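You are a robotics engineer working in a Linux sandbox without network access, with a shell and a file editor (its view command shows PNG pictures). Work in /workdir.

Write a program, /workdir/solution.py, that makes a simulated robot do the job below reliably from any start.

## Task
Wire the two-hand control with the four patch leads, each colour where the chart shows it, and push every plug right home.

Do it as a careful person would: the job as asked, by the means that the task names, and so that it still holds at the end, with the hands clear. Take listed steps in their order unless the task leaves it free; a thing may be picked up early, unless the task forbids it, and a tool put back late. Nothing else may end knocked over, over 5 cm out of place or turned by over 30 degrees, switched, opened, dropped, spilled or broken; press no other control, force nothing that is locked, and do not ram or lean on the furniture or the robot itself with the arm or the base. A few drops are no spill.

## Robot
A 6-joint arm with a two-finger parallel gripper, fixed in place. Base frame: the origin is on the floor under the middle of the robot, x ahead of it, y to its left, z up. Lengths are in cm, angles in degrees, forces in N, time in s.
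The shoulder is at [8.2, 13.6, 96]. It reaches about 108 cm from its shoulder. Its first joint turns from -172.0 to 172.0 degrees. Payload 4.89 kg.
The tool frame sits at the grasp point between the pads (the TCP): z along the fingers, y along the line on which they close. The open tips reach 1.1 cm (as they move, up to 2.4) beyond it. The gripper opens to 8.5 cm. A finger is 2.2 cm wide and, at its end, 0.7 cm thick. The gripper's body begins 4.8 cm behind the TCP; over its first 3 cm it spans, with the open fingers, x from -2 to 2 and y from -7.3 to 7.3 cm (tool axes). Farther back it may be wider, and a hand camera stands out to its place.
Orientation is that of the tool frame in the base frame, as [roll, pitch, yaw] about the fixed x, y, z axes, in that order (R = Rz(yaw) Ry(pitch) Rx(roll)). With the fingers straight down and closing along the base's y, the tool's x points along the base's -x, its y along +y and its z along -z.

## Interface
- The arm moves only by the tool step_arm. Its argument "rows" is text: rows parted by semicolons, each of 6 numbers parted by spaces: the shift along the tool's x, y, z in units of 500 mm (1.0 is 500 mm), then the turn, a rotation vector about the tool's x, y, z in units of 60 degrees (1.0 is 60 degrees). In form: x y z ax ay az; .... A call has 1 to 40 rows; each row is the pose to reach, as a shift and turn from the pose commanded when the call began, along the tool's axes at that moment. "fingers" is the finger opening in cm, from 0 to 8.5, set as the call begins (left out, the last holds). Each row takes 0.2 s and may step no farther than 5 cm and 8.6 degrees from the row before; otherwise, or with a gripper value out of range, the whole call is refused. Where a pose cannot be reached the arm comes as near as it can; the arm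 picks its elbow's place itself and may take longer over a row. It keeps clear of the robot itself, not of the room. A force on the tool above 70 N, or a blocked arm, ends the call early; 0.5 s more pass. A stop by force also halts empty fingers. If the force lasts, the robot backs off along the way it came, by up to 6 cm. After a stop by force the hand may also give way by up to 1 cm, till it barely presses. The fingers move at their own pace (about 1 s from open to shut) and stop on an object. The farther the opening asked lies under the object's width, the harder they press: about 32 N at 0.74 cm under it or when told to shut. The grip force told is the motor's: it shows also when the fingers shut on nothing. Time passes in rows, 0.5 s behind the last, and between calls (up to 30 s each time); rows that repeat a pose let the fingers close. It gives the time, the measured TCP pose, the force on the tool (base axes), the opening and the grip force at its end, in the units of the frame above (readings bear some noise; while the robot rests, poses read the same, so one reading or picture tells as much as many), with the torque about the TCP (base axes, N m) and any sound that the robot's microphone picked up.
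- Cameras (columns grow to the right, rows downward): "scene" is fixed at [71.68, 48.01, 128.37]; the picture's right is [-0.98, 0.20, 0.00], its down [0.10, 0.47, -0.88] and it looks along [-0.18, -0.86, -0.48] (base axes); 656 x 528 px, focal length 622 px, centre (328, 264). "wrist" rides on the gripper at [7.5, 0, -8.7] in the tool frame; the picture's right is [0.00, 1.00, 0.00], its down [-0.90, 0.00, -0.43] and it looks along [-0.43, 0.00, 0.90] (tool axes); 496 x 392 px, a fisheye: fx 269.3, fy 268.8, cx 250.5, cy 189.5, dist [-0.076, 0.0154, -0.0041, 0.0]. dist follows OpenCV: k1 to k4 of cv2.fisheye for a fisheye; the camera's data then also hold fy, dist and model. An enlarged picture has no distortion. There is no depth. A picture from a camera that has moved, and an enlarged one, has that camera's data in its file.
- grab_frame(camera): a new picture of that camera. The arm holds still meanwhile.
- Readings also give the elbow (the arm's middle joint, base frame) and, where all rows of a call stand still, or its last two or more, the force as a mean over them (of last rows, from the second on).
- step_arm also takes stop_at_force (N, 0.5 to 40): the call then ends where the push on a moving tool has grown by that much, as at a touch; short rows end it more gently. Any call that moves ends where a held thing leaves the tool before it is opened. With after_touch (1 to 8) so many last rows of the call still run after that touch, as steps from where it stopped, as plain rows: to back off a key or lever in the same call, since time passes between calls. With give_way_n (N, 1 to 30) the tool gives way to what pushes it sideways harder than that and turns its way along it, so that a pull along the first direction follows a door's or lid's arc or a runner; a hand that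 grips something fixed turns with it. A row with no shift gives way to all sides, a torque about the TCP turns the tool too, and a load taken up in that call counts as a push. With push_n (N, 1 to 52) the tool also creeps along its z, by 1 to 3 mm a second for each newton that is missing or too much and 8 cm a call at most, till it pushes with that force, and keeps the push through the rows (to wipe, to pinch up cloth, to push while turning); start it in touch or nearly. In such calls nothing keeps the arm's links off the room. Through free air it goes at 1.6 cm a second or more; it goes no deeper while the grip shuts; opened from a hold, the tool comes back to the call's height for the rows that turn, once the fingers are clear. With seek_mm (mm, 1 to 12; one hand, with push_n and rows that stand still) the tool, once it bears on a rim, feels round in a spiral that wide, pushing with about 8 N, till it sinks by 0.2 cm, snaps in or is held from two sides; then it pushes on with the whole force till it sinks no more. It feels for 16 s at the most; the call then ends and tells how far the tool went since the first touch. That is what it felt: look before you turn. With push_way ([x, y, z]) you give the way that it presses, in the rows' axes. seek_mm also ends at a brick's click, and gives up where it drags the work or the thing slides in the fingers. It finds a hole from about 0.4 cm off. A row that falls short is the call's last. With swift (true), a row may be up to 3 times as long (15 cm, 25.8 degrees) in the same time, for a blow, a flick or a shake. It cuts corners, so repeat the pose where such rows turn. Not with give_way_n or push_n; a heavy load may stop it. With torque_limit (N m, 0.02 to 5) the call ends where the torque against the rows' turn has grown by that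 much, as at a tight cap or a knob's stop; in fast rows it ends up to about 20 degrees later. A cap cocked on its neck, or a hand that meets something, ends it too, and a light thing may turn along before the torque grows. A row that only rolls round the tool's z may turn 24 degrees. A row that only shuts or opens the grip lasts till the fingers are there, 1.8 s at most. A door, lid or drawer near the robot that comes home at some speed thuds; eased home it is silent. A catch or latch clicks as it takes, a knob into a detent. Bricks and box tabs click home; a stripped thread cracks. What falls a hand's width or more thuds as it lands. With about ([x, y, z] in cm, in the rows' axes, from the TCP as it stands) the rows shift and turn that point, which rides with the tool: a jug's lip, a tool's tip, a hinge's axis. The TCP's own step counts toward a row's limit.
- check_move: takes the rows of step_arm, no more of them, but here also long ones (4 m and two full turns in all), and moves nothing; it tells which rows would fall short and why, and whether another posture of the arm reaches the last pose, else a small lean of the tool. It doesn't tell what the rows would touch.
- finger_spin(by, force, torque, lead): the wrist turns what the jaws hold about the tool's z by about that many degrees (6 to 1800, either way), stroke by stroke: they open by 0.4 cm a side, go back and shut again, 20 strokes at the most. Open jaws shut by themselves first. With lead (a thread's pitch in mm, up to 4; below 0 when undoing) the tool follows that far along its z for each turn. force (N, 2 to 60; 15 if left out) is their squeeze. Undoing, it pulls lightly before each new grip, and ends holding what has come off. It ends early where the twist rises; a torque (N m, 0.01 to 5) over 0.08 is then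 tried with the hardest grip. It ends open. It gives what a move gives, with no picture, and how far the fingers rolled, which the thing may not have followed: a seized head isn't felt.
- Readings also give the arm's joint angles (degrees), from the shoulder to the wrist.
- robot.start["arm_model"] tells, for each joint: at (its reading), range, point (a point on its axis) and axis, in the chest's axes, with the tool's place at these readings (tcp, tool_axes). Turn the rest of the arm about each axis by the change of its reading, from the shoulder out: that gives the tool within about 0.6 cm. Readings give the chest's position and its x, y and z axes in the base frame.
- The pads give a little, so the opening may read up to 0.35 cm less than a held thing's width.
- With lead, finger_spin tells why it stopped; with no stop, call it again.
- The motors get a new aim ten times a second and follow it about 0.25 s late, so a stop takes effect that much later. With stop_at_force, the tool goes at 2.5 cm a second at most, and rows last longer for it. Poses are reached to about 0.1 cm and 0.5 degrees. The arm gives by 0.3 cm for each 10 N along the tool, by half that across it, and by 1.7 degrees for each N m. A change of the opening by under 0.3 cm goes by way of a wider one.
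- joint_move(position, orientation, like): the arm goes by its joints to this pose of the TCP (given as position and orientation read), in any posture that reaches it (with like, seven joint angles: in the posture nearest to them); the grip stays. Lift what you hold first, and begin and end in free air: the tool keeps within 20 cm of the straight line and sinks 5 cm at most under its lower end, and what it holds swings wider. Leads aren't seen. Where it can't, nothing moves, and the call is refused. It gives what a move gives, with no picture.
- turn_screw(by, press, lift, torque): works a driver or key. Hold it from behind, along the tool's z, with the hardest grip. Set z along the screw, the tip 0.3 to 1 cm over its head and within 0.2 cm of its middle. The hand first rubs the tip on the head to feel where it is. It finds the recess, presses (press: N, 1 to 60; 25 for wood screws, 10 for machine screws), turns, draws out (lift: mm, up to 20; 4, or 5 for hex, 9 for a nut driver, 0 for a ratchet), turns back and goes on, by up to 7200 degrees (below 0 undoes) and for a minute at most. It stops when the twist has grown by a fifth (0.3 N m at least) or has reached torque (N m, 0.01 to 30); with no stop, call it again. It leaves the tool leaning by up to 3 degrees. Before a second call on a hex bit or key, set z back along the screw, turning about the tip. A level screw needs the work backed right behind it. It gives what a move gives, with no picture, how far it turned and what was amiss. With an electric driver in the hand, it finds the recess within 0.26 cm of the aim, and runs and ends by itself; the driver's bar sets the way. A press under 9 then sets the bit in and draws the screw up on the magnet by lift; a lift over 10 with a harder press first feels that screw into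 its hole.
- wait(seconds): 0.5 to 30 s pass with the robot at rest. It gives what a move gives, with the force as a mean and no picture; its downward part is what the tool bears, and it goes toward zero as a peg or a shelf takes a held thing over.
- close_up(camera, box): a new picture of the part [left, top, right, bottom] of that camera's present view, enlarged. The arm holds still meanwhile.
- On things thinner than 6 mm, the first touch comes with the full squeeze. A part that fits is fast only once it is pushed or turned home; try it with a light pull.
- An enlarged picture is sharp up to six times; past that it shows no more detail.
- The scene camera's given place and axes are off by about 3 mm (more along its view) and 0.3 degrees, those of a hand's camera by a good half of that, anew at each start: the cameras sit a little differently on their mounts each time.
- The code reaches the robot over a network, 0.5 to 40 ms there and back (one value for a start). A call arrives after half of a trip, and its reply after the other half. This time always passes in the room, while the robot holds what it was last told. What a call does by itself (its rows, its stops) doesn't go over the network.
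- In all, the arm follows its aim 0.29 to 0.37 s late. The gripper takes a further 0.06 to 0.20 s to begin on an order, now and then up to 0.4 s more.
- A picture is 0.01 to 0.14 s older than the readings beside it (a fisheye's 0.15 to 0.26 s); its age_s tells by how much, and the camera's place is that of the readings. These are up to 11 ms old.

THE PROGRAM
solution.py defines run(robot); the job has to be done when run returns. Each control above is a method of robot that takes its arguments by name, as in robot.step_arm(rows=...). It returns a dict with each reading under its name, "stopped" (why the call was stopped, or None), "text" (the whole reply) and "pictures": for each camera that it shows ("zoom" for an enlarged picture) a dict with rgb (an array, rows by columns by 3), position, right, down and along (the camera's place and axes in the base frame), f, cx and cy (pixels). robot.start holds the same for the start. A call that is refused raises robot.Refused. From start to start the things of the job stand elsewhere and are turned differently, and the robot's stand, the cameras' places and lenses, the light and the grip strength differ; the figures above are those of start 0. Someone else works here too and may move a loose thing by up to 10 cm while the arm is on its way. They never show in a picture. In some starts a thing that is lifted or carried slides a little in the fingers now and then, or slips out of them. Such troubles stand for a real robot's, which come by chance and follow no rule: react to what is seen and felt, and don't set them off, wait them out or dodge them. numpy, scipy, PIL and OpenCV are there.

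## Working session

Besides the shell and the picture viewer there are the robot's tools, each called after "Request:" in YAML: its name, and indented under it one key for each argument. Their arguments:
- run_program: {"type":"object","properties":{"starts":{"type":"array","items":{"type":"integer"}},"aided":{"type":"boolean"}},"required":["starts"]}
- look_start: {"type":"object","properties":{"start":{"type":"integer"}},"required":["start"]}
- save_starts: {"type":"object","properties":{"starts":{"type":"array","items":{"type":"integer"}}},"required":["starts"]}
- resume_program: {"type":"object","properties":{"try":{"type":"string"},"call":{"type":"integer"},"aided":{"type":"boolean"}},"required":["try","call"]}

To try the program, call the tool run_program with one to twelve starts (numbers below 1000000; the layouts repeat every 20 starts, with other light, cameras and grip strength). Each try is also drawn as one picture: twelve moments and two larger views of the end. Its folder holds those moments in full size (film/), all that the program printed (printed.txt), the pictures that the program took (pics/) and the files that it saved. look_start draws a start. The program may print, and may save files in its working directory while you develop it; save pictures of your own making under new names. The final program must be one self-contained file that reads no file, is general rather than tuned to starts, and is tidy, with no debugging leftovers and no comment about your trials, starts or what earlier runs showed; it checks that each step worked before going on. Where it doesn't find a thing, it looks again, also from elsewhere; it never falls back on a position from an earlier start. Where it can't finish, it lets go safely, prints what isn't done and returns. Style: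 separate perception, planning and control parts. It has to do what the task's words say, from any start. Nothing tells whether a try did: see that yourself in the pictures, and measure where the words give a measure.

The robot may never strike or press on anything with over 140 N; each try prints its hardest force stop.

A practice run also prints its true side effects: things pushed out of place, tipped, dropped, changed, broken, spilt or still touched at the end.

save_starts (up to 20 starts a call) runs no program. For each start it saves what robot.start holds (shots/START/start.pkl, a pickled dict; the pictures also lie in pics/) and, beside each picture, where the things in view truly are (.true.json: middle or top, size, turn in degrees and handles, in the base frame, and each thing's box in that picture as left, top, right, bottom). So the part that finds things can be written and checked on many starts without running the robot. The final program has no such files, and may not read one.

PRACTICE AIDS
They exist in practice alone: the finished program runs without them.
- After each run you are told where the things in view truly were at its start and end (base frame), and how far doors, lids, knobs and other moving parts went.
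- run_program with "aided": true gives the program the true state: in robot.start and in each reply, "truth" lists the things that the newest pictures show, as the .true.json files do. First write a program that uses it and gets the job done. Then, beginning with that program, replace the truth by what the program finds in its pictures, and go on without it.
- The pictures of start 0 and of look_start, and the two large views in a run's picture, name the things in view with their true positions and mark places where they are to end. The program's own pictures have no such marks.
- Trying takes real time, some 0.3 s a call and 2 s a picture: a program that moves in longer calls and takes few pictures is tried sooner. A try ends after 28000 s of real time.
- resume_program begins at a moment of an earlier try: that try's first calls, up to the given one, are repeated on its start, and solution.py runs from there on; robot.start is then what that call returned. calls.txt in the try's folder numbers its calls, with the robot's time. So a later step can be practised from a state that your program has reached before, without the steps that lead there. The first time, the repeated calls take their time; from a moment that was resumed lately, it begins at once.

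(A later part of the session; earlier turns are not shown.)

```bash
cd /workdir && cat src/3_planning.py
```

```text
# ======================================================================================
# Planning
# ======================================================================================

TRAVEL_HEIGHT = 14.0
STAND_OFF = 2.6         # from the pin's tip to the face, where the hold is checked
TETHER = 26.0           # how far from its seated end a lead's other plug may be taken
STATIONS = np.array([[-8, 24], [-8, -24], [8, -33], [8, 33], [-9, 0], [-16, 40], [-16, -38],
                     [-20, 12], [-20, -12], [8, 0], [20, 40], [20, -38]], float)


def hand_points(opening, camera):
    """Points on the hand's outside, in the tool frame."""
    half = opening / 2
    depths = np.r_[np.arange(-9.0, 2.0, 0.8), FINGER_REACH]
    wide = np.interp(depths, [-7.1, -2.6, -1.3, 1.3, FINGER_REACH],
                     [6.9, half + 3.0, half + 1.7, half + 1.5, half + FINGER_THICKNESS])
    thick = np.interp(depths, [-9.0, -7.5, -3.0, -1.3], [3.8, 2.0, 2.0, FINGER_HALF_WIDTH])
    linkage = [np.column_stack([a * thick, b * wide, depths])
               for a in (-1, 0, 1) for b in (-1, -0.7, 0.7, 1)]
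    cube = np.array(list(itertools.product((-1, 0, 1), repeat=3)))
    return np.concatenate(linkage + [camera + [0.8, 0, -1.4] + 2.3 * cube,
                                     [-5.0, 0, -10.5] + cube * [1.3, 2.0, 2.5]])


class Workplace:
    """Knows which poses of the hand keep it and the arm clear of the fixed things."""

    def __init__(self, start, frame, camera):
        model = start["arm_model"]
        joints, axes = np.array(model["point"]), np.array(model["axis"])
        self.shoulder = frame.inverse()(joints[0] + start["chest position"])
        self.hand_offset = (joints[6] - joints[0]) @ axes[1]
        self.upper_arm = np.linalg.norm(np.cross(joints[3] - joints[1], axes[1]))
        self.forearm = np.linalg.norm(np.cross(joints[4] - joints[3], axes[1]))
        self.wrist_link = abs((joints[6] - joints[5]) @ axes[5])
        self.hand_length = (model["tcp"] - joints[5]) @ axes[6]
        self.camera = camera
        self.chart = None
        self.seated = set()

    def place_chart(self, dots):
        axes = turn(bearing(np.cross(dots[0] - dots[-1], Z)) * Z) @ turn(CHART_LEAN * Y)
        self.chart = Pose(dots.mean(0) - axes[:, 2] * CHART_DOT_HEIGHT / axes[2, 2], axes)

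    def arm_heading(self, pose):
        outward = pose(-self.hand_length * Z) - self.shoulder
        return bearing(outward) - np.degrees(np.arcsin(min(self.hand_offset / np.hypot(*outward[:2]), 1)))

    def wrist_turn(self, pose):
        """How far the last joint is from the middle of its range."""
        return (bearing(pose.axes[:, 1]) - 90 - self.arm_heading(pose) + 180) % 360 - 180

    def arm_points(self, pose):
        """Points on the middle lines of wrist and forearm, or None if out of reach."""
        forward, left, _ = turn(self.arm_heading(pose) * Z).T
        top = pose(-self.hand_length * Z)
        wrist = top + self.wrist_link * unit(np.cross(left, pose.axes[:, 2])) - self.hand_offset * left
        stretch = wrist - self.shoulder
        span = np.linalg.norm(stretch)
        if not 16 < span < self.upper_arm + self.forearm - 1.5 or abs(self.wrist_turn(pose)) > 163:
            return None
        rise = np.arctan2(stretch[2], stretch @ forward) + np.arccos(
            (span ** 2 + self.upper_arm ** 2 - self.forearm ** 2) / (2 * span * self.upper_arm))
        elbow = self.shoulder + self.upper_arm * (np.cos(rise) * forward + np.sin(rise) * Z)
        return np.concatenate([np.linspace(pose(-11 * Z), top, 5), np.linspace(wrist, elbow, 14),
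                               [wrist - 2 * left]])

    def allows(self, pose, opening=OPENING, margin=0.3):
        arm = self.arm_points(pose)
        if arm is None:
            return False
        hand = pose(hand_points(opening, self.camera))
        for points, room in ((arm, 5.6), (hand, 1.5)):
            if min(box_distance(points, box).min() for box in (SILL, WALL)) < room:
                return False
            board = np.array([[0, -CHART_WIDTH / 2, 0], [15, CHART_WIDTH / 2, CHART_LENGTH]])
            if self.chart is not None and box_distance(self.chart.inverse()(points), board).min() < room:
                return False
        plugs = [SOCKETS[k] + [[-4.2, -0.6, -0.6], [0, 0.6, 0.6]] for k in self.seated]
        return all(box_distance(hand, box).min() >= margin for box in [PANEL, PANEL_FITTINGS, RAIL] + plugs)

    def route(self, here, there):
        """Waypoints to `there` that turn the wrist the way its range allows."""
        swing = self.wrist_turn(there) - self.wrist_turn(here)
        if abs(swing) < 100:
            return [there]
        return [Pose((here.place + there.place) / 2, turn(swing / 2 * Z) @ here.axes), there]

    def camera_pose(self, eye, heading=0.0, pitch=0.0):
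        """The hand's pose that puts its camera at `eye`."""
        axes = hand_axes(heading, pitch)
        return Pose(np.asarray(eye, float) - axes @ self.camera, axes)

    def survey_pose(self, spot):
        for back, height, pitch in ((0, 33, -8), (3, 38, -3), (9, 38, 8), (16, 38, 18)):
            pose = self.camera_pose([spot[0] - back, np.clip(spot[1], -33, 45), height], 0, pitch)
            if self.allows(pose, margin=1.0):
                return pose
        return None

    def stereo_poses(self, plug):
        """Two poses that show the plug from its left and from its right, or None."""
        own = bearing(plug.axis)
        side = unit(np.cross(Z, plug.axis))
        for (height, back, pitch), heading in itertools.product(
                ((19, 3, 0), (23, 4, 0), (22, 9, 10), (27, 12, 12)), (own, 0.7 * own, 0.4 * own, 0)):
            eye = plug.middle + height * Z - back * turn(heading * Z) @ X
            poses = [self.camera_pose(eye + sign * 0.3 * height * side, heading, pitch) for sign in (1, -1)]
            if all(self.allows(pose, margin=1.0) for pose in poses) \
                    and abs(self.wrist_turn(poses[0]) - self.wrist_turn(poses[1])) < 90:
                return poses
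        return None


@dataclass
class Grasp:
    pose: Pose
    opening: float
    cost: float
    fit_to_insert: bool     # else it only serves to move the plug to a better place

    @property
    def hover(self):
        return self.pose.shifted(-3.0 * self.pose.axes[:, 2])


def grasp_options(plug):
    """All ways to take the plug across its body, the most wanted first."""
    slope = float(np.degrees(np.arcsin(plug.axis[2])))
    options = []
    for place, pitch, roll, skew, play, shallow in itertools.product(
            (GRIP_PLACE, -2.5, -1.6, -0.8, -3.2), (0, 10, 20, 30, -15, -30), (0, -6, 6, -11, 11),
            (0, -15, 15, -30, 30), (1.3, 0.6), (False, True)):
        opening = 2 * PLUG_RADIUS + play + 2.6 * np.tan(np.radians(abs(skew)))
        point = plug.at(place)
        axes = hand_axes(bearing(plug.axis) + skew, np.clip(slope + pitch, -35, 30), roll)
        sag = FINGER_HALF_WIDTH * abs(axes[2, 0]) + (opening / 2 + FINGER_THICKNESS) * abs(axes[2, 1])
        depth = min((max(point[2], PLUG_RADIUS) - 0.09 - sag) / -axes[2, 2], 0.56)
        tilt = np.degrees(np.arcsin(-plug.axis @ axes[:, 2]))
        corner = 0.6 * FINGER_HALF_WIDTH * np.tan(np.radians(abs(tilt)))
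        if shallow:
            depth = min(depth, 0.22 - corner)
        if depth + corner < 0.15:
            continue
        fit_to_insert = -2.6 < place < -1.5 and -21 < tilt < 8
        cost = (abs(place - GRIP_PLACE) + abs(pitch) / 15 + abs(roll) / 15 + abs(skew) / 10
                + 0.5 * (play < 1) + 4 * (0.56 - min(depth + corner, 0.56)) + 3 * (not fit_to_insert))
        pose = Pose(point - (FINGER_REACH - depth) * axes[:, 2], axes)
        options.append(Grasp(pose, opening, cost, fit_to_insert))
    return sorted(options, key=lambda grasp: grasp.cost)


def hindrance(grasp, plug, clutter):
    """A cost for what lies where the fingers come down and close."""
    asides = np.arange(PLUG_RADIUS + 0.12, grasp.opening / 2 + FINGER_THICKNESS + 0.1, 0.15)
    points = grasp.pose(np.stack(np.meshgrid(
        np.linspace(-1.15, 1.15, 12), np.r_[asides, -asides],
        FINGER_REACH - np.array([0.1, 1.2, 1.7, 2.2, 2.8, 3.4, 4.0, 4.6])), -1).reshape(-1, 3))
    offsets = points - plug.front
    radial = offsets - np.outer(offsets @ plug.axis, plug.axis)
    filled = clutter.fills(points) & (np.linalg.norm(radial[:, :2], axis=1) > PLUG_RADIUS + 0.1)
    below, above = np.sum(filled & (radial[:, 2] < -0.2)), np.sum(filled & (radial[:, 2] > 0.5))
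    return min(0.5 * below, 5.0) + min(0.5 * above, 6.0) + 0.03 * (below + above)


def plan_grasp(plug, clutter, workplace):
    """The best grasp that is clear of the fixed things, or None."""
    best = None
    for grasp in grasp_options(plug):
        if best is not None and grasp.cost >= best.cost:
            break
        way = [grasp.pose] + [grasp.hover.shifted(rise * Z) for rise in (0, 4, 8, 12)]
        if all(workplace.allows(pose, grasp.opening) for pose in way):
            grasp.cost += hindrance(grasp, plug, clutter)
            if best is None or grasp.cost < best.cost:
                best = grasp
    return best


def order_of_leads(wiring, places):
    """Those that lie near their sockets first; the longest link last, to lie on top."""
    def distance(colour):
        goal = SOCKETS[wiring[colour]].mean(0)
        return np.linalg.norm(places[colour][:2] - goal[:2]) if colour in places else np.inf

    longest = max(wiring, key=lambda colour: np.ptp(wiring[colour]))
    return sorted(wiring, key=lambda colour: (colour == longest, distance(colour)))


def plan_first_end(plugs, sockets, seated):
    """The plugs in the order of choice, and the socket to fill first.

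    The plug that is nearer to the sockets leads, so that the other trails behind it.  It
    goes to the farther socket, unless that would draw the other in under seated leads.
    """
    side = np.sign(np.mean([plug.middle[1] for plug in plugs]) - SOCKETS[sockets, 1].mean()) or 1
    farther, nearer = sorted(sockets, key=lambda k: side * SOCKETS[k, 1])
    crowded = any(side * (SOCKETS[k, 1] - SOCKETS[farther, 1]) > 0 for k in seated)
    return sorted(plugs, key=lambda plug: side * plug.middle[1]), nearer if crowded else farther


def pose_at_socket(held, socket, gap):
    """The hand's pose that holds the pin square before the socket, `gap` from the face."""
    axes = hand_axes(0, np.clip(np.degrees(np.arctan2(held.axis[2], -held.axis[0])), -8, 28))
    return Pose(socket - gap * X - axes @ held.tip, axes)


def plan_carry(here, goal, workplace, trailing):
    """Waypoints from a grasp to `goal`, over the seated leads.

    If the lead's other end is `trailing`, and the way is long, the hand rises till the
    lead's loop is off the bench, and draws that end out from beside the panel.
    """
    far = trailing and (np.linalg.norm(goal.place - here.place) > 16 or here.place[0] > -3)
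    height = max(21.0 if far else 11.0 if trailing else 15.0, here.place[2] + 5)
    backward = unit(here.axes[:, 0] * [1, 1, 0]) * (4 if far else 1)
    lifted = here.shifted(-2 * here.axes[:, 2])
    raised = Pose(np.r_[(lifted.place + backward)[:2], height], here.axes)
    if not all(workplace.allows(lifted.towards(raised, share), 2 * PLUG_RADIUS) for share in (0.2, 0.4, 0.7)):
        raised = Pose(np.r_[lifted.place[:2], height], here.axes)
    above = Pose(np.r_[goal.place[:2] - [4 if far else 1, 0], min(height, 18.0)], goal.axes)
    return [lifted, raised] + workplace.route(raised, above) + [goal.shifted(3 * Z), goal]


def plan_lay_down(held, here, clutter, workplace, anchor):
    """The hand's pose that lays the held plug on bare bench, easy to take again, or None."""
    pitch = np.clip(np.degrees(np.arctan2(held.axis[2], -held.axis[0])), -35, 30)
    best, best_cost = None, np.inf
    for x, y, heading in itertools.product((-7, -10, -13), range(-28, 33, 2), (0, -40, 40)):
        spot = np.array([x, y, PLUG_RADIUS])
        if anchor is not None and not 5 < np.linalg.norm(spot - anchor) < TETHER:
            continue
        ground = plane_grid(spot - 0.3 * Z, *turn(heading * Z).T[:2], 4, 2.4, 0.3).reshape(-1, 3)
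        cost = 200 * clutter.fills(ground).mean() + np.linalg.norm(spot - here.place) + abs(heading) / 15
        axes = hand_axes(heading, pitch)
        pose = Pose(spot - axes @ held.middle, axes)
        if cost < best_cost and workplace.allows(pose) \
                and workplace.allows(Pose(spot + 1.8 * Z, hand_axes(heading)), margin=1.2):
            best, best_cost = pose, cost
    return best
```

```bash
cd /workdir && cat src/4_control.py; cat dev/hooks.py; cat mk.sh
```

```text
# ======================================================================================
# Control
# ======================================================================================

class Setback(Exception):
    """A step did not work; the hand is to let go, and the step to be begun anew."""


class Arm:
    """Moves the hand along waypoints that are given in `frame`."""

    def __init__(self, robot):
        self.robot = robot
        self.frame = IDENTITY
        self.reading = robot.start

    @property
    def pose(self):
        axes = Rotation.from_euler("xyz", self.reading["orientation"], degrees=True).as_matrix()
        return self.frame.inverse() @ Pose(np.array(self.reading["position"], float), axes)

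    @property
    def holds_plug(self):
        return abs(self.reading["grip_width"] - 2 * PLUG_RADIUS) < 0.35 and self.reading["finger_force"] > 5

    @property
    def heard_snap(self):
        return "snap" in str(self.reading.get("heard"))

    def follow(self, waypoints, speed=20.0, rest=2, **options):
        """Go through the waypoints and rest for some rows; False if something stopped it."""
        poses = [self.pose]
        for goal in waypoints:
            last = poses[-1]
            steps = int(max(np.linalg.norm(goal.place - last.place) / (0.2 * speed),
                            np.linalg.norm(last.turn_to(goal)) / 8.0)) + 1
            poses += [last.towards(goal, k / steps) for k in range(1, steps + 1)]
        poses += rest * poses[-1:]
        for first in range(0, len(poses) - 1, 40):
            origin = poses[first]
            rows = (np.r_[origin.inverse()(pose.place) / 50, origin.turn_to(pose) / 60]
                    for pose in poses[first + 1:first + 41])
            self.reading = self.robot.step_arm(
                rows=";".join(" ".join(f"{value:.6f}" for value in row) for row in rows), **options)
            options.pop("fingers", None)
            if self.reading["stopped"]:
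                return False
        return True

    def settle(self, goal):
        """Close what is left of the way to the goal."""
        for _ in range(3):
            if np.linalg.norm(goal.place - self.pose.place) > 0.05:
                self.follow([goal], speed=6, rest=1)

    def feel(self, shift, force, speed):
        """Shift the hand till it meets that force; True if it did."""
        return not self.follow([self.pose.shifted(shift)], speed, rest=0, stop_at_force=force)

    def set_fingers(self, opening):
        self.follow([self.pose], rest=1, fingers=round(float(opening), 2))

    def seek(self, way):
        """Let the hand feel round for the hole while it presses along `way`."""
        self.follow([self.pose], push_n=16, seek_mm=6,
                    push_way=[round(float(value), 3) for value in way @ self.pose.axes])


class Cameras:
    """Takes pictures and hands them out as views in the arm's frame."""

    def __init__(self, robot, arm):
        self.robot, self.arm = robot, arm
        self.lens = View(robot.start["pictures"]["wrist"], arm.pose)
        self.mount_error = IDENTITY

    def scene(self):
        return View(self.robot.grab_frame(camera="scene")["pictures"]["scene"], self.arm.frame)

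    def wrist(self):
        return self._from_hand(self.robot.grab_frame(camera="wrist")["pictures"]["wrist"])

    def close_up(self, points, margin):
        """An enlarged wrist picture of the points and of `margin` round them."""
        local = self.arm.pose.inverse()(points)
        pixels = self.lens.project(local)
        size = np.array(self.lens.rgb.shape[1::-1])
        spare = margin * self.lens.focal[0] / np.linalg.norm(local.mean(0) - self.lens.pose.place)
        half = np.clip(np.ptp(pixels, axis=0).max() / 2 + spare, 40, size.min() / 2 - 1)
        middle = np.clip((pixels.min(0) + pixels.max(0)) / 2, half, size - half)
        box = [int(value) for value in np.r_[middle - half, middle + half]]
        return self._from_hand(self.robot.close_up(camera="wrist", box=box)["pictures"]["zoom"])

    def _from_hand(self, picture):
        return View(picture, self.arm.frame, self.mount_error, self.arm.pose)


class Job:
    """The wiring job, step by step."""

    def __init__(self, robot):
        self.robot = robot
        self.arm = Arm(robot)
        self.cameras = Cameras(robot, self.arm)
        self.workplace = None
        self.wiring = {}        # colour: its two sockets
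        self.places = {}        # colour: where to look first for a loose plug
        self.home = set()       # sockets whose plug was seen to be right home
        self.overview = None

    # ------------------------------------------------------------------ getting about

    def travel(self, goal, opening=OPENING):
        """Take the empty hand to the goal, over everything that is on the bench."""
        here = self.arm.pose
        lifted, above = (pose.shifted(max(TRAVEL_HEIGHT - pose.place[2], 0) * Z) for pose in (here, goal))
        if here.place[2] < TRAVEL_HEIGHT - 3:
            self.arm.follow([lifted], speed=12, rest=0)
        changed = abs(self.arm.reading["grip_width"] - opening) > 0.15
        fingers = {"fingers": round(float(opening), 2)} if changed else {}
        if not self.arm.follow([lifted] + self.workplace.route(lifted, above) + [goal], **fingers):
            raise Setback(f"the arm was stopped on its way ({self.arm.reading['stopped']})")

    def let_go(self):
        """Set down what the hand holds, open it and draw it back."""
        if self.arm.reading["finger_force"] > 5:
            if self.arm.reading["grip_width"] > 0.2:
                self.arm.feel((FINGER_REACH - self.arm.pose.place[2]) * Z, force=4, speed=2)
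            self.arm.set_fingers(max(OPENING, min(self.arm.reading["grip_width"] + 0.8, 8.5)))
        if self.arm.pose.place[2] < TRAVEL_HEIGHT:
            self.arm.follow([self.arm.pose @ Pose(-3 * Z, np.eye(3))], speed=8, rest=0)

    # ------------------------------------------------------------------ taking bearings

    def set_frame(self, frame):
        self.arm.frame = frame
        self.workplace = Workplace(self.robot.start, frame, self.cameras.lens.pose.place)

    def views_of_the_room(self):
        yield from (View(picture) for picture in self.robot.start["pictures"].values())
        self.arm.follow([Pose(np.r_[self.arm.pose.place[:2], 116], self.arm.pose.axes)])
        for heading in (-40, -10, 20, 50):
            self.arm.follow([Pose(turn(heading * Z) @ [42, 0, 116], hand_axes(heading, 15))])
            yield self.cameras.wrist()
            yield self.cameras.scene()

    def locate_panel(self):
        """Find the panel by its buttons, then exactly by its sockets."""
        for view in self.views_of_the_room():
            frame = find_panel(view)
            if frame is not None and self.measure_panel(frame):
                return
            self.arm.frame = IDENTITY
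        raise Setback("the control panel was not found")

    def measure_panel(self, frame):
        """Refine the frame, and the hand camera's mount, from several views of the sockets."""
        self.set_frame(frame)
        sightings = []
        for eye, heading, pitch in (((-22, 0, 23), 0, 26), ((-17, 16, 20), -35, 30),
                                    ((-11, 6, 24), 0, 2), ((-11, -6, 24), 0, 2),
                                    ((-17, -16, 20), 35, 30)):
            self.travel(self.workplace.camera_pose(eye, heading, pitch))
            aim = eye[1] - eye[0] * np.tan(np.radians(heading))
            sightings += find_sockets(self.cameras.close_up(SOCKETS[abs(SOCKETS[:, 1] - aim) < 17], 3), 2.0)
        if len(sightings) < 14:
            return False
        correction, mount_error, misfit = calibrate(sightings)
        if misfit > 0.08:
            return False
        self.set_frame(frame @ correction)
        self.cameras.mount_error = mount_error
        return True

    def views_of_the_chart(self):
        for eye, pitch in (((-12, 0, 40), 36), ((-10, 12, 38), 36), ((-10, -12, 38), 36), ((-20, 0, 32), 48)):
            self.travel(self.workplace.camera_pose(eye, 0, pitch))
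            yield self.cameras.wrist()
            yield self.cameras.scene()

    def study_chart(self):
        for view in self.views_of_the_chart():
            chart = read_chart(view)
            if chart is not None:
                colours, dots = chart
                self.wiring = {name: [k for k, c in enumerate(colours) if c == name] for name in COLOURS}
                self.workplace.place_chart(dots)
                print("The chart shows, from left to right:", ", ".join(colours))
                return
        raise Setback("the chart could not be read")

    # ------------------------------------------------------------------ finding plugs

    def survey(self, spot, colours):
        """The loose plugs of these colours that show from above the spot."""
        pose = self.workplace.survey_pose(spot)
        if pose is None:
            return []
        self.travel(pose)
        self.overview = self.cameras.wrist()
        grid, maps = top_view(self.overview, np.r_[spot[:2], PLUG_RADIUS], 24, self.workplace.seated)
        return [plug for colour in colours for _, plug in spot_plugs(grid, maps[colour], colour)
                if plug.middle[0] > BENCH_EDGE - 3 and plug.middle[1] > WALL[1, 1]]

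    def find_leads(self):
        for spot in STATIONS[:5]:
            missing = [colour for colour in COLOURS if colour not in self.places]
            for plug in self.survey(spot, missing) if missing else []:
                self.places.setdefault(plug.colour, plug.middle)

    def search(self, colour, count):
        """Look from one place after another; yields the likeliest plugs of each look."""
        expected = self.places.get(colour, STATIONS[4])[:2]
        for spot in [expected] + sorted(STATIONS, key=lambda s: np.linalg.norm(s - expected)):
            plugs = self.survey(spot, [colour])
            if plugs and (len(plugs) < count or np.linalg.norm(plugs[0].middle[:2] - spot) > 16):
                plugs = self.survey(plugs[0].middle, [colour]) or plugs
            if plugs:
                yield plugs[:2]

    def examine(self, guess):
        """The plug's exact pose and the best grasp for it, or None."""
        poses = self.workplace.stereo_poses(guess)
        if poses is None:
            return None
        views = []
        for pose in poses:
            self.travel(pose)
            views.append(self.cameras.close_up(guess.at([-4.0, 1.0]), 4.0))
        plug = measure_loose_plug(views, guess, self.workplace.seated)
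        grasp = plug and plan_grasp(plug, Clutter(views), self.workplace)
        return grasp and (plug, grasp)

    def choose(self, colour):
        """The plug of this colour to take next, its grasp and its socket."""
        sockets = [k for k in self.wiring[colour] if k not in self.workplace.seated]
        for plugs in itertools.islice(self.search(colour, len(sockets)), 3):
            socket = sockets[0]
            if len(sockets) == 2:
                plugs, socket = plan_first_end(plugs, sockets, self.workplace.seated)
            choices = []
            for choice in filter(None, map(self.examine, plugs)):
                choices.append(choice)
                if choice[1].cost < 5:
                    break
            if choices:
                return (*min(choices, key=lambda choice: choice[1].cost), socket)
        return None

    # ------------------------------------------------------------------ handling a plug

    def look_at_hold(self, held, also=(), on_face=False):
        """The held plug in the tool frame, from a new picture, and that view."""
        if not self.arm.holds_plug:
            raise Setback("the plug is not in the fingers")
        tool = self.arm.pose
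        view = self.cameras.close_up([*tool(held.at([-5.0, PIN_LENGTH])), *also], 0.8)
        seen = measure_held_plug(view, held, on_face)
        if seen is None:
            raise Setback("the plug does not lie properly in the fingers")
        return seen, view

    def pick_up(self, plug, grasp):
        """Close the fingers on the plug; gives the plug in the tool frame."""
        self.travel(grasp.hover, grasp.opening)
        self.arm.settle(grasp.hover)
        if self.arm.feel(grasp.pose.place - self.arm.pose.place, force=6, speed=2) \
                and np.linalg.norm(grasp.pose.place - self.arm.pose.place) > 0.4:
            raise Setback("the fingers met something beside the plug")
        self.arm.set_fingers(0)
        lying = plug.carried(self.arm.pose.inverse())
        axis = unit(lying.axis * [1, 0, 1])
        squeezed = Plug(plug.colour, lying.middle * [1, 0, 1] - GRIP_PLACE * axis, axis)
        return self.look_at_hold(squeezed)[0]

    def carry(self, goal, trailing):
        arrived = self.arm.follow(plan_carry(self.arm.pose, goal, self.workplace, trailing), speed=11)
        if not self.arm.holds_plug:
            raise Setback("the plug slipped out of the fingers")
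        if not arrived:
            raise Setback(f"the hand was stopped with the plug ({self.arm.reading['stopped']})")

    def press_in(self, held):
        """Press the pin ahead till it goes no deeper; True if it went in."""
        depth, snapped = -np.inf, False
        for force in (12, 18, 18, 18):
            self.arm.feel(max(PIN_LENGTH - self.arm.pose(held.tip)[0], 0) * X + 0.7 * X, force, speed=0.7)
            snapped |= self.arm.heard_snap
            before, depth = depth, self.arm.pose(held.tip)[0]
            if depth < 0.2 or depth < before + 0.06 or depth > PIN_LENGTH + 0.4:
                break
        return snapped or abs(depth - PIN_LENGTH) < 0.25

    def insert(self, held, number):
        """From the stand-off, line the pin up with the socket and push it home."""
        socket = SOCKETS[number]
        held, view = self.look_at_hold(held, also=[socket])
        seen = find_socket(view, socket, 0.3, between_fingers=True)
        socket = socket if seen is None else seen
        for attempt in range(4):
            self.arm.settle(pose_at_socket(held, socket, 0.6))
            if attempt >= 2:
                self.arm.seek(X)
            if self.arm.heard_snap | self.press_in(held):
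                return
            held, _ = self.look_at_hold(held, on_face=True)
            self.arm.follow([self.arm.pose.shifted(-0.7 * X)], speed=3, rest=0)
        self.arm.follow([pose_at_socket(held, socket, STAND_OFF)], speed=5)
        raise Setback("the pin did not find the socket")

    def inspect(self, number, colour):
        """The plug in this socket as seen from above, or None if there is none."""
        home = Plug(colour, SOCKETS[number], X)
        for back, aside in ((2.5, 0), (6, 3), (6, -3)):
            self.travel(self.workplace.camera_pose(SOCKETS[number] + [-back, aside, 21], 0, -18))
            plug = measure_seated_plug(self.cameras.close_up(home.at([-6.0, 0.0]), 1.2), home)
            if plug is not None:
                return plug
        return None

    def regrip(self, plug):
        """Take a plug that sticks in its socket; gives it in the tool frame."""
        pose = Pose(plug.at(GRIP_PLACE - 0.2) + (FINGER_REACH - 0.55) * Z, hand_axes())
        self.travel(pose.shifted(3 * Z))
        self.arm.feel(pose.place - self.arm.pose.place, force=6, speed=2)
        self.arm.set_fingers(0)
        if not self.arm.holds_plug:
            raise Setback("the fingers did not get hold of the plug in its socket")
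        return plug.carried(self.arm.pose.inverse())

    def confirm(self, number, colour):
        """See that the plug is right home, and push it on if it is not."""
        self.home.discard(number)
        for _ in range(3):
            plug = self.inspect(number, colour)
            if plug is None:
                self.workplace.seated.discard(number)
                self.places[colour] = SOCKETS[number] - 8 * X
                raise Setback(f"no plug is seen in socket {number + 1}")
            if plug.front[0] > -0.1:
                self.home.add(number)
                return
            self.press_in(self.regrip(plug))
            self.arm.set_fingers(OPENING)

    # ------------------------------------------------------------------ the job

    def plug_one_end(self, colour):
        anchors = [k for k in self.wiring[colour] if k in self.workplace.seated]
        choice = self.choose(colour)
        if choice is None:
            raise Setback("no loose plug was found where the hand can take it")
        plug, grasp, number = choice
        self.places[colour] = plug.middle
        held = self.pick_up(plug, grasp)
        if not grasp.fit_to_insert:
            goal = plan_lay_down(held, self.arm.pose, Clutter([self.overview]), self.workplace,
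                                 SOCKETS[anchors[0]] if anchors else None)
            if goal is None:
                raise Setback("there is no room to lay the plug down")
            self.places[colour] = goal.place
            self.carry(goal.shifted(Z), trailing=False)
            self.let_go()
            return
        goal = pose_at_socket(held, SOCKETS[number], STAND_OFF)
        self.places[colour] = goal.place + 0.6 * (plug.middle - goal.place)
        self.carry(goal, trailing=not anchors)
        self.insert(held, number)
        self.arm.set_fingers(OPENING)
        self.workplace.seated.add(number)
        self.confirm(number, colour)

    def attempt(self, step, colour, *arguments):
        try:
            step(*arguments, colour)
        except (Setback, self.robot.Refused) as trouble:
            print(f"Lead {colour}: {trouble}.")
            self.let_go()

    def wire(self):
        self.locate_panel()
        self.study_chart()
        self.find_leads()
        order = order_of_leads(self.wiring, self.places)
        for _ in range(3):
            for colour in order:
                for _ in range(7):
                    if not self.workplace.seated.issuperset(self.wiring[colour]):
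                        self.attempt(self.plug_one_end, colour)
            for number in sorted(self.workplace.seated):
                self.attempt(self.confirm, next(c for c in order if number in self.wiring[c]), number)
            if len(self.home) == len(SOCKETS):
                return

    def stand_clear(self):
        self.let_go()
        if self.arm.frame is not IDENTITY:
            self.travel(Pose(np.array([-14.0, 0.0, 28.0]), hand_axes()))


def run(robot):
    job = Job(robot)
    for step in (job.wire, job.stand_clear):
        try:
            step()
        except (Setback, robot.Refused) as trouble:
            print(f"Stopped: {trouble}.")
    missing = [number + 1 for number in range(len(SOCKETS)) if number not in job.home]
    print(f"Not done: no plug is right home in sockets {missing}, counted from the left." if missing
          else "All eight plugs are right home.")


# ---- development hooks (not part of the final program)
import pickle as _pk, time as _tm, traceback as _tb
_S={'job':None,'n':0,'log':[]}
def _r(x,n=2): return np.round(np.asarray(x,float),n).tolist()
def _truth(colour=None):
    job=_S['job']; out=[]
    for t in _S.get('truth') or []:
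        if t['name'].endswith(' plug') and (colour is None or t['name'].startswith(colour)):
            h=np.radians(t['yaw']+90); tl=np.radians(t['tilt'])
            a=np.array([np.cos(h)*np.sin(tl),np.sin(h)*np.sin(tl),-np.cos(tl)])
            out.append(Plug(t['name'].split()[0],np.array(t['centre'])+0.9*a,a).carried(job.arm.frame.inverse()))
    return out
def _desc(p):
    if p is None: return 'None'
    s=f"{p.colour} c{_r(p.at(-0.9))} h{bearing(p.axis):.0f} s{np.degrees(np.arcsin(p.axis[2])):.1f}"
    T=_truth(p.colour)
    if T:
        t=min(T,key=lambda t:np.linalg.norm(t.at(-0.9)-p.at(-0.9)))
        s+=f" ERR{_r(p.at(-0.9)-t.at(-0.9))} dh{(bearing(p.axis)-bearing(t.axis)+180)%360-180:.0f} ds{np.degrees(np.arcsin(p.axis[2])-np.arcsin(t.axis[2])):.1f}"
    return s
def _say(*a): print(f"[{_S['n']} {_S['job'].arm.reading['time_s']:.0f}s]",*a)
def _lite(o):
    if isinstance(o,View):
        d=dict(o.__dict__); d['rgb']=cv2.imencode('.png',o.rgb.astype(np.uint8))[1]; return ('View',{k:_lite(v) for k,v in d.items()})
    if isinstance(o,(Pose,Plug,Grasp)): return (type(o).__name__,{k:_lite(v) for k,v in o.__dict__.items()})
    if isinstance(o,list): return [_lite(x) for x in o]
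    if isinstance(o,set): return set(o)
    return o
def _keep(kind,**kw):
    _pk.dump({k:_lite(v) for k,v in dict(kw,truth=_truth()).items()},open(f"d{_S['n']:04d}_{kind}.pkl",'wb'))
def _wrap(owner,name,after):
    f=owner[name] if isinstance(owner,dict) else getattr(owner,name)
    def g(*a,**k):
        r=f(*a,**k); after(r,*a,**k); return r
    owner.__setitem__(name,g) if isinstance(owner,dict) else setattr(owner,name,g)
_G=globals()
_wrap(_G,'fit_plug',lambda r,*a,**k:_S.__setitem__('share',round(r[1],2)))
_wrap(_G,'calibrate',lambda r,s:_say('calib',len(s),_r(r[0].place),'mount',_r(r[1].place),_r(IDENTITY.turn_to(r[1])),round(r[2],3),'frame',_r((_S['job'].arm.frame@r[0])(BUTTONS_MIDDLE*[1,1,0])),_r(bearing((_S['job'].arm.frame@r[0]).axes[:,0]))))
_wrap(_G,'read_chart',lambda r,v:(_keep('chart',view=v),_say('chart',r and _r(r[1].mean(0),1))))
_wrap(_G,'measure_loose_plug',lambda r,v,g,s:(_keep('loose',views=v,guess=g,seated=s,out=r),_say('loose',_desc(r),_S.get('share'))))
_wrap(_G,'measure_held_plug',lambda r,v,h,*a,**k:(_keep('held',views=[v],guess=h,args=a,kw=k,out=r and r.carried(v.tool)),_say('held',a,_desc(r and r.carried(v.tool)),_S.get('share'),'moved',r and _r(r.tip-h.tip),'w',_S['job'].arm.reading['grip_width'])))
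_wrap(_G,'measure_seated_plug',lambda r,v,h:(_keep('seat',views=[v],guess=h,out=r),_say('seat',_desc(r),_S.get('share'))))
_wrap(_G,'plan_grasp',lambda r,p,*a:_say('grasp',r and (round(float(r.cost),1),round(float(r.opening),1),bool(r.fit_to_insert),_r(p.carried(r.pose.inverse()).middle),_r(r.pose.axes[:,2]))))
_wrap(_G,'find_socket',lambda r,v,g,reach,**k:k and _say('socket',None if r is None else _r(r-g)))
_wrap(Job,'survey',lambda r,j,s,c:(_keep('survey',views=[j.overview],spot=s,colours=c,seated=j.workplace.seated,out=r),_say('survey',_r(s,0),[(p.colour,_r(p.middle[:2],0),round(bearing(p.axis))) for p in r])))
_wrap(Job,'press_in',lambda r,j,h:_say('press',r,_r(j.arm.pose(h.tip))))
_wrap(Job,'__init__',lambda r,j,robot:_S.__setitem__('job',j))
class _Robot:
    def __init__(s,r): s._r=r; s.start=r.start; s.Refused=r.Refused
    def __getattr__(s,n):
        def f(**k):
            r=getattr(s._r,n)(**k); _S['n']+=1
            if 'truth' in r: _S['truth']=r['truth']
            if (r.get('stopped') and 'as much as was asked' not in r['stopped']) or r.get('heard') not in (None,'snap'): _say('!!',r.get('stopped'),r.get('heard'))
            return r
        return f
_run=run
def run(robot):
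    _S['n']=0; _S['truth']=None; t=_tm.time(); c=_tm.process_time()
    import io,contextlib
    buf=io.StringIO()
    with contextlib.redirect_stdout(buf):
        try: _run(_Robot(robot))
        except Exception: print(_tb.format_exc())
        _keep('end',views=[_S['job'].cameras.wrist()],out=None)
    open('log.txt','w').write(buf.getvalue())
    print(''.join(l for l in buf.getvalue().splitlines(True) if not l.startswith(('[','The chart')))[-700:],f'real {_tm.time()-t:.0f} cpu {_tm.process_time()-c:.0f}')
cd /workdir; cat src/1_head.py src/2_perception.py src/3_planning.py src/4_control.py > clean.py
if [ "$1" = clean ]; then cp clean.py solution.py; else cat clean.py dev/hooks.py > solution.py; fi; python3 -c "import solution"
```

Request:
run_program:
  starts: [3,7,13,14,2,8]
  aided: true

```text
start 3: the program ran to its end; ended at 498 s after 327 calls; force stops 0; side effects: none; picture: runs/007_start3/film.png
truly, at the start (base frame, cm): red patch lead middle [52.4, -18.7, 74.2]; red plug middle [62.9, -24.3, 74.6], turned -133.0 degrees; red plug middle [58.8, -28.7, 74.6], turned -133.0 degrees; yellow patch lead middle [77.3, -21.8, 74.3]; yellow plug middle [87.5, -28.0, 74.6], turned -136.0 degrees; yellow plug middle [83.2, -32.2, 74.6], turned -136.0 degrees; black patch lead middle [29.9, -51.2, 74.3]; black plug middle [40.6, -56.4, 74.6], turned -131.0 degrees; black plug middle [36.7, -61.0, 74.6], turned -132.0 degrees; blue patch lead middle [21.7, -47.2, 74.2]; blue plug middle [31.9, -53.6, 74.6], turned -132.0 degrees; blue plug middle [27.3, -57.4, 74.6], turned -138.0 degrees; black workpiece middle [83.1, -6.7, 75.2], turned -135.0 degrees; left hand button middle [70.9, -37.2, 81.6], slid to -0.0 (shut 0.0,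 open 0.4); brass thumb nut middle [85.3, 5.4, 75.1], turned -135.0 degrees
truly, at the end (base frame, cm): red patch lead middle [57.1, -27.5, 76.4]; red plug middle [68.6, -31.9, 78.2], turned -135.0 degrees; red plug middle [62.1, -38.4, 78.2], turned -135.0 degrees; yellow patch lead middle [52.2, -38.1, 77.6]; yellow plug middle [65.5, -35.0, 78.2], turned -135.0 degrees; yellow plug middle [49.1, -51.4, 78.2], turned -135.0 degrees; black patch lead middle [43.3, -41.9, 75.9]; black plug middle [55.6, -44.9, 78.2], turned -135.0 degrees; black plug middle [46.0, -54.5, 78.2], turned -135.0 degrees; blue patch lead middle [48.8, -37.5, 76.4]; blue plug middle [52.5, -48.0, 78.2], turned -135.0 degrees; blue plug middle [59.0, -41.5, 78.2], turned -135.0 degrees; left hand button middle [70.9, -37.2, 81.6], slid to -0.0 (shut 0.0, open 0.4); right hand button middle [51.3, -56.7, 81.6], slid to -0.0 (shut 0.0, open 0.4)
truly, parts that move: left hand button slides from 0 (shut) to 4 (open) mm: -0 at the start, -0 to -0 on the way, -0 at the end; right hand button slides from 0 (shut) to 4 (open) mm: -0 at the start, -0 to -0 on the way, -0 at the end
Lead yellow: the fingers met something beside the plug.
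All eight plugs are right home.
 real 831 cpu 21

start 7: the program ran to its end; ended at 502 s after 327 calls; force stops 0; side effects: none; picture: runs/007_start7/film.png
truly, at the start (base frame, cm): red patch lead middle [72.9, -7.5, 74.3]; red plug middle [81.4, -15.8, 74.6], turned -149.0 degrees; red plug middle [76.2, -18.9, 74.6], turned -149.0 degrees; yellow patch lead middle [82.6, -13.1, 74.3]; yellow plug middle [91.2, -18.3, 74.6], turned -114.0 degrees; yellow plug middle [88.7, -23.7, 74.6], turned -114.0 degrees; black patch lead middle [33.8, -37.9, 74.2]; black plug middle [43.3, -45.0, 74.6], turned -141.0 degrees; black plug middle [38.7, -48.7, 74.6], turned -141.0 degrees; blue patch lead middle [33.8, -50.9, 74.3]; blue plug middle [40.4, -60.8, 74.6], turned -162.0 degrees; blue plug middle [34.7, -62.7, 74.6], turned -162.0 degrees; right hand button middle [58.4, -49.7, 81.6], slid to -0.0 (shut 0.0, open 0.4); left hand button middle [77.9, -30.1, 81.6], slid to -0.0 (shut 0.0, open 0.4)
truly, at the end (base frame, cm): red patch lead middle [64.6, -20.1, 76.2]; red plug middle [75.7, -24.8, 78.2], turned -135.0 degrees; red plug middle [69.2, -31.3, 78.2], turned -135.0 degrees; yellow patch lead middle [58.7, -30.3, 77.8]; yellow plug middle [56.2, -44.3, 78.2], turned -135.0 degrees; yellow plug middle [72.6, -27.9, 78.2], turned -135.0 degrees; black patch lead middle [50.3, -34.8, 76.0]; black plug middle [62.7, -37.8, 78.2], turned -135.0 degrees; black plug middle [53.1, -47.4, 78.2], turned -135.0 degrees; blue patch lead middle [56.0, -30.3, 76.5]; blue plug middle [59.6, -40.9, 78.2], turned -135.0 degrees; blue plug middle [66.1, -34.4, 78.2], turned -135.0 degrees; left hand button middle [77.9, -30.1, 81.6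], slid to -0.0 (shut 0.0, open 0.4); right hand button middle [58.4, -49.7, 81.6], slid to -0.0 (shut 0.0, open 0.4); wiring chart middle [73.9, -62.0, 87.3], turned -137.0 degrees
truly, parts that move: right hand button slides from 0 (shut) to 4 (open) mm: -0 at the start, -0 to -0 on the way, -0 at the end; left hand button slides from 0 (shut) to 4 (open) mm: -0 at the start, -0 to -0 on the way, -0 at the end
Lead blue: no loose plug was found where the hand can take it.
Lead blue: no loose plug was found where the hand can take it.
Lead blue: the plug slipped out of the fingers.
All eight plugs are right home.
 real 865 cpu 24

start 13: the program ran to its end; ended at 459 s after 303 calls; force stops 0; side effects: none; picture: runs/007_start13/film.png
truly, at the start (base frame, cm): red patch lead middle [70.1, -11.2, 74.3]; red plug middle [75.3, -21.9, 74.6], turned -169.0 degrees; red plug middle [69.5, -23.0, 74.6], turned -169.0 degrees; yellow patch lead middle [83.8, -4.4, 74.3]; yellow plug middle [92.7, -12.3, 74.6], turned -146.0 degrees; yellow plug middle [87.7, -15.6, 74.6], turned -146.0 degrees; black patch lead middle [40.4, -46.2, 74.4]; black plug middle [52.2, -45.9, 74.6], turned -108.0 degrees; black plug middle [50.1, -54.5, 74.6], turned -118.0 degrees; blue patch lead middle [44.3, -56.0, 74.3]; blue plug middle [52.6, -63.9, 74.6], turned -151.0 degrees; blue plug middle [47.9, -67.8, 74.6], turned -150.0 degrees
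truly, at the end (base frame, cm): red patch lead middle [68.1, -23.7, 76.1]; red plug middle [79.3, -28.4, 78.2], turned -135.0 degrees; red plug middle [72.8, -34.9, 78.2], turned -135.0 degrees; yellow patch lead middle [61.8, -33.4, 77.3]; yellow plug middle [59.7, -47.9, 78.2], turned -135.0 degrees; yellow plug middle [76.1, -31.5, 78.2], turned -135.0 degrees; black patch lead middle [53.9, -38.3, 76.0]; black plug middle [66.3, -41.4, 78.2], turned -135.0 degrees; black plug middle [56.6, -51.0, 78.2], turned -135.0 degrees; blue patch lead middle [59.5, -33.8, 76.4]; blue plug middle [63.1, -44.5, 78.2], turned -135.0 degrees; blue plug middle [69.6, -38.0, 78.2], turned -135.0 degrees; left hand button middle [81.5, -33.7, 81.6], slid to -0.0 (shut 0.0, open 0.4); right hand button middle [61.9, -53.2, 81.6], slid to -0.0 (shut 0.0, open 0.4)
truly, parts that move: left hand button slides from 0 (shut) to 4 (open) mm: -0 at the start, -0 to -0 on the way, -0 at the end; right hand button slides from 0 (shut) to 4 (open) mm: -0 at the start, -0 to -0 on the way, -0 at the end
Lead blue: the plug slipped out of the fingers.
All eight plugs are right home.
 real 831 cpu 26

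start 14: the program ran to its end; ended at 1305 s after 772 calls; force stops 0; side effects: none; picture: runs/007_start14/film.png
truly, at the start (base frame, cm): red patch lead middle [57.5, -2.9, 74.3]; red plug middle [68.4, -7.7, 74.6], turned -129.0 degrees; red plug middle [64.6, -12.4, 74.6], turned -129.0 degrees; yellow patch lead middle [85.7, -5.7, 74.3]; yellow plug middle [90.8, -16.5, 74.6], turned -170.0 degrees; yellow plug middle [84.9, -17.6, 74.6], turned -170.0 degrees; black patch lead middle [29.3, -29.0, 74.2]; black plug middle [40.0, -34.2, 74.6], turned -130.0 degrees; black plug middle [36.2, -38.7, 74.6], turned -130.0 degrees; blue patch lead middle [22.3, -53.9, 74.3]; blue plug middle [34.1, -55.9, 74.6], turned -115.0 degrees; blue plug middle [31.5, -61.4, 74.6], turned -115.0 degrees; right hand button middle [47.8, -46.1, 81.6], slid to -0.0 (shut 0.0, open 0.4)
truly, at the end (base frame, cm): red patch lead middle [54.0, -16.6, 76.1]; red plug middle [65.1, -21.3, 78.2], turned -135.0 degrees; red plug middle [58.6, -27.8, 78.2], turned -135.0 degrees; yellow patch lead middle [47.3, -26.8, 77.0]; yellow plug middle [45.6, -40.8, 78.2], turned 45.0 degrees; yellow plug middle [62.0, -24.4, 78.2], turned -135.0 degrees; black patch lead middle [39.6, -31.3, 76.1]; black plug middle [52.1, -34.3, 78.2], turned -135.0 degrees; black plug middle [42.5, -43.9, 78.2], turned -135.0 degrees; blue patch lead middle [22.3, -53.9, 74.3]; blue plug middle [34.1, -55.9, 74.6], turned -115.0 degrees; blue plug middle [31.5, -61.4, 74.6], turned -115.0 degrees; right hand button middle [47.8, -46.1, 81.6], slid to -0.0 (shut 0.0, open 0.4); left hand button middle [67.3, -26.6, 81.6], slid to -0.0 (shut 0.0, open 0.4); wiring chart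 middle [70.9, -51.6, 87.3], turned -140.0 degrees
truly, parts that move: right hand button slides from 0 (shut) to 4 (open) mm: -0 at the start, -0 to -0 on the way, -0 at the end; left hand button slides from 0 (shut) to 4 (open) mm: -0 at the start, -0 to -0 on the way, -0 at the end
 blue: no loose plug was found where the hand can take it.
Lead blue: no loose plug was found where the hand can take it.
Lead blue: no loose plug was found where the hand can take it.
Lead blue: no loose plug was found where the hand can take it.
Lead blue: no loose plug was found where the hand can take it.
Lead blue: no loose plug was found where the hand can take it.
Lead blue: no loose plug was found where the hand can take it.
Lead blue: no loose plug was found where the hand can take it.
Lead blue: no loose plug was found where the hand can take it.
Lead blue: no loose plug was found where the hand can take it.
Not done: no plug is right home in sockets [4, 6], counted from the left.
 real 1994 cpu 191

start 2: the program ran to its end; ended at 421 s after 266 calls; force stops 0; side effects: none; picture: runs/007_start2/film.png
truly, at the start (base frame, cm): red patch lead middle [45.3, -5.1, 74.2]; red plug middle [55.3, -11.6, 74.6], turned -138.0 degrees; red plug middle [50.9, -15.6, 74.6], turned -138.0 degrees; yellow patch lead middle [78.9, -4.3, 74.3]; yellow plug middle [85.0, -14.8, 74.6], turned -169.0 degrees; yellow plug middle [79.1, -15.9, 74.6], turned -169.0 degrees; black patch lead middle [28.3, -24.9, 74.3]; black plug middle [37.6, -32.3, 74.6], turned -143.0 degrees; black plug middle [32.7, -35.9, 74.6], turned -143.0 degrees; blue patch lead middle [13.3, -52.2, 74.3]; blue plug middle [25.2, -52.6, 74.6], turned -107.0 degrees; blue plug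 middle [23.5, -58.3, 74.6], turned -107.0 degrees; left hand button middle [63.8, -23.1, 81.6], slid to -0.0 (shut 0.0, open 0.4); right hand button middle [44.3, -42.6, 81.6], slid to -0.0 (shut 0.0, open 0.4); black workpiece middle [76.0, 7.4, 75.2], turned -135.0 degrees; red workpiece middle [82.0, 2.1, 75.2], turned -135.0 degrees
truly, at the end (base frame, cm): red patch lead middle [50.4, -13.2, 76.0]; red plug middle [61.6, -17.7, 78.2], turned -135.0 degrees; red plug middle [55.1, -24.3, 78.2], turned -135.0 degrees; yellow patch lead middle [44.1, -22.8, 77.1]; yellow plug middle [42.1, -37.3, 78.2], turned -135.0 degrees; yellow plug middle [58.5, -20.9, 78.2], turned -135.0 degrees; black patch lead middle [36.1, -27.8, 76.0]; black plug middle [48.6, -30.8, 78.2], turned -135.0 degrees; black plug middle [39.0, -40.4, 78.2], turned -135.0 degrees; blue patch lead middle [41.9, -23.2, 76.4]; blue plug middle [45.5, -33.9, 78.2], turned -135.0 degrees; blue plug middle [52.0, -27.4, 78.2], turned -135.0 degrees; left hand button middle [63.8, -23.1, 81.6], slid to -0.0 (shut 0.0, open 0.4); right hand button middle [44.3, -42.6, 81.6], slid to -0.0 (shut 0.0, open 0.4); wiring chart middle [64.4, -53.0, 87.3], turned -119.0 degrees
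truly, parts that move: left hand button slides from 0 (shut) to 4 (open) mm: -0 at the start, -0 to -0 on the way, -0 at the end; right hand button slides from 0 (shut) to 4 (open) mm: -0 at the start, -0 to -0 on the way, -0 at the end
All eight plugs are right home.
 real 706 cpu 14

start 8: the program ran to its end; ended at 1002 s after 602 calls; force stops 0; side effects: none; picture: runs/007_start8/film.png
truly, at the start (base frame, cm): red patch lead middle [43.5, -22.2, 74.2]; red plug middle [53.8, -28.1, 74.6], turned -135.0 degrees; red plug middle [49.6, -32.4, 74.6], turned -135.0 degrees; yellow patch lead middle [67.0, -17.9, 74.3]; yellow plug middle [78.2, -22.0, 74.6], turned -124.0 degrees; yellow plug middle [74.8, -26.9, 74.6], turned -124.0 degrees; black patch lead middle [31.8, -37.5, 74.3]; black plug middle [39.0, -47.0, 74.6], turned -158.0 degrees; black plug middle [33.4, -49.3, 74.6], turned -158.0 degrees; blue patch lead middle [20.0, -67.8, 74.3]; blue plug middle [31.9, -67.4, 74.6], turned -103.0 degrees; blue plug middle [30.5, -73.2, 74.6], turned -103.0 degrees
truly, at the end (base frame, cm): red patch lead middle [51.0, -28.1, 76.7]; red plug middle [55.1, -38.4, 78.2], turned -135.0 degrees; red plug middle [61.6, -31.9, 78.2], turned -135.0 degrees; yellow patch lead middle [44.5, -37.1, 76.6]; yellow plug middle [42.1, -51.4, 78.2], turned -135.0 degrees; yellow plug middle [58.5, -35.0, 78.2], turned -135.0 degrees; black patch lead middle [36.1, -41.9, 76.1]; black plug middle [48.6, -44.9, 78.2], turned -135.0 degrees; black plug middle [39.0, -54.5, 78.2], turned -135.0 degrees; blue patch lead middle [41.2, -37.6, 77.2]; blue plug middle [45.5, -48.0, 78.2], turned -135.0 degrees; blue plug middle [52.0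, -41.5, 78.2], turned -134.0 degrees; right hand button middle [44.3, -56.7, 81.6], slid to -0.0 (shut 0.0, open 0.4); left hand button middle [63.8, -37.2, 81.6], slid to -0.0 (shut 0.0, open 0.4); wiring chart middle [76.2, -53.2, 87.3], turned -127.0 degrees
truly, parts that move: left hand button slides from 0 (shut) to 4 (open) mm: -0 at the start, -0 to -0 on the way, -0 at the end; right hand button slides from 0 (shut) to 4 (open) mm: -0 at the start, -0 to -0 on the way, -0 at the end
does not lie properly in the fingers.
Lead blue: no loose plug was found where the hand can take it.
Lead blue: no loose plug was found where the hand can take it.
Lead blue: no loose plug was found where the hand can take it.
Lead blue: no loose plug was found where the hand can take it.
Lead blue: no loose plug was found where the hand can take it.
Lead blue: no loose plug was found where the hand can take it.
Lead blue: no loose plug was found where the hand can take it.
Lead blue: no loose plug was found where the hand can take it.
Lead blue: no loose plug was found where the hand can take it.
Lead blue: no loose plug was found where the hand can take it.
All eight plugs are right home.
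 real 1638 cpu 105
```

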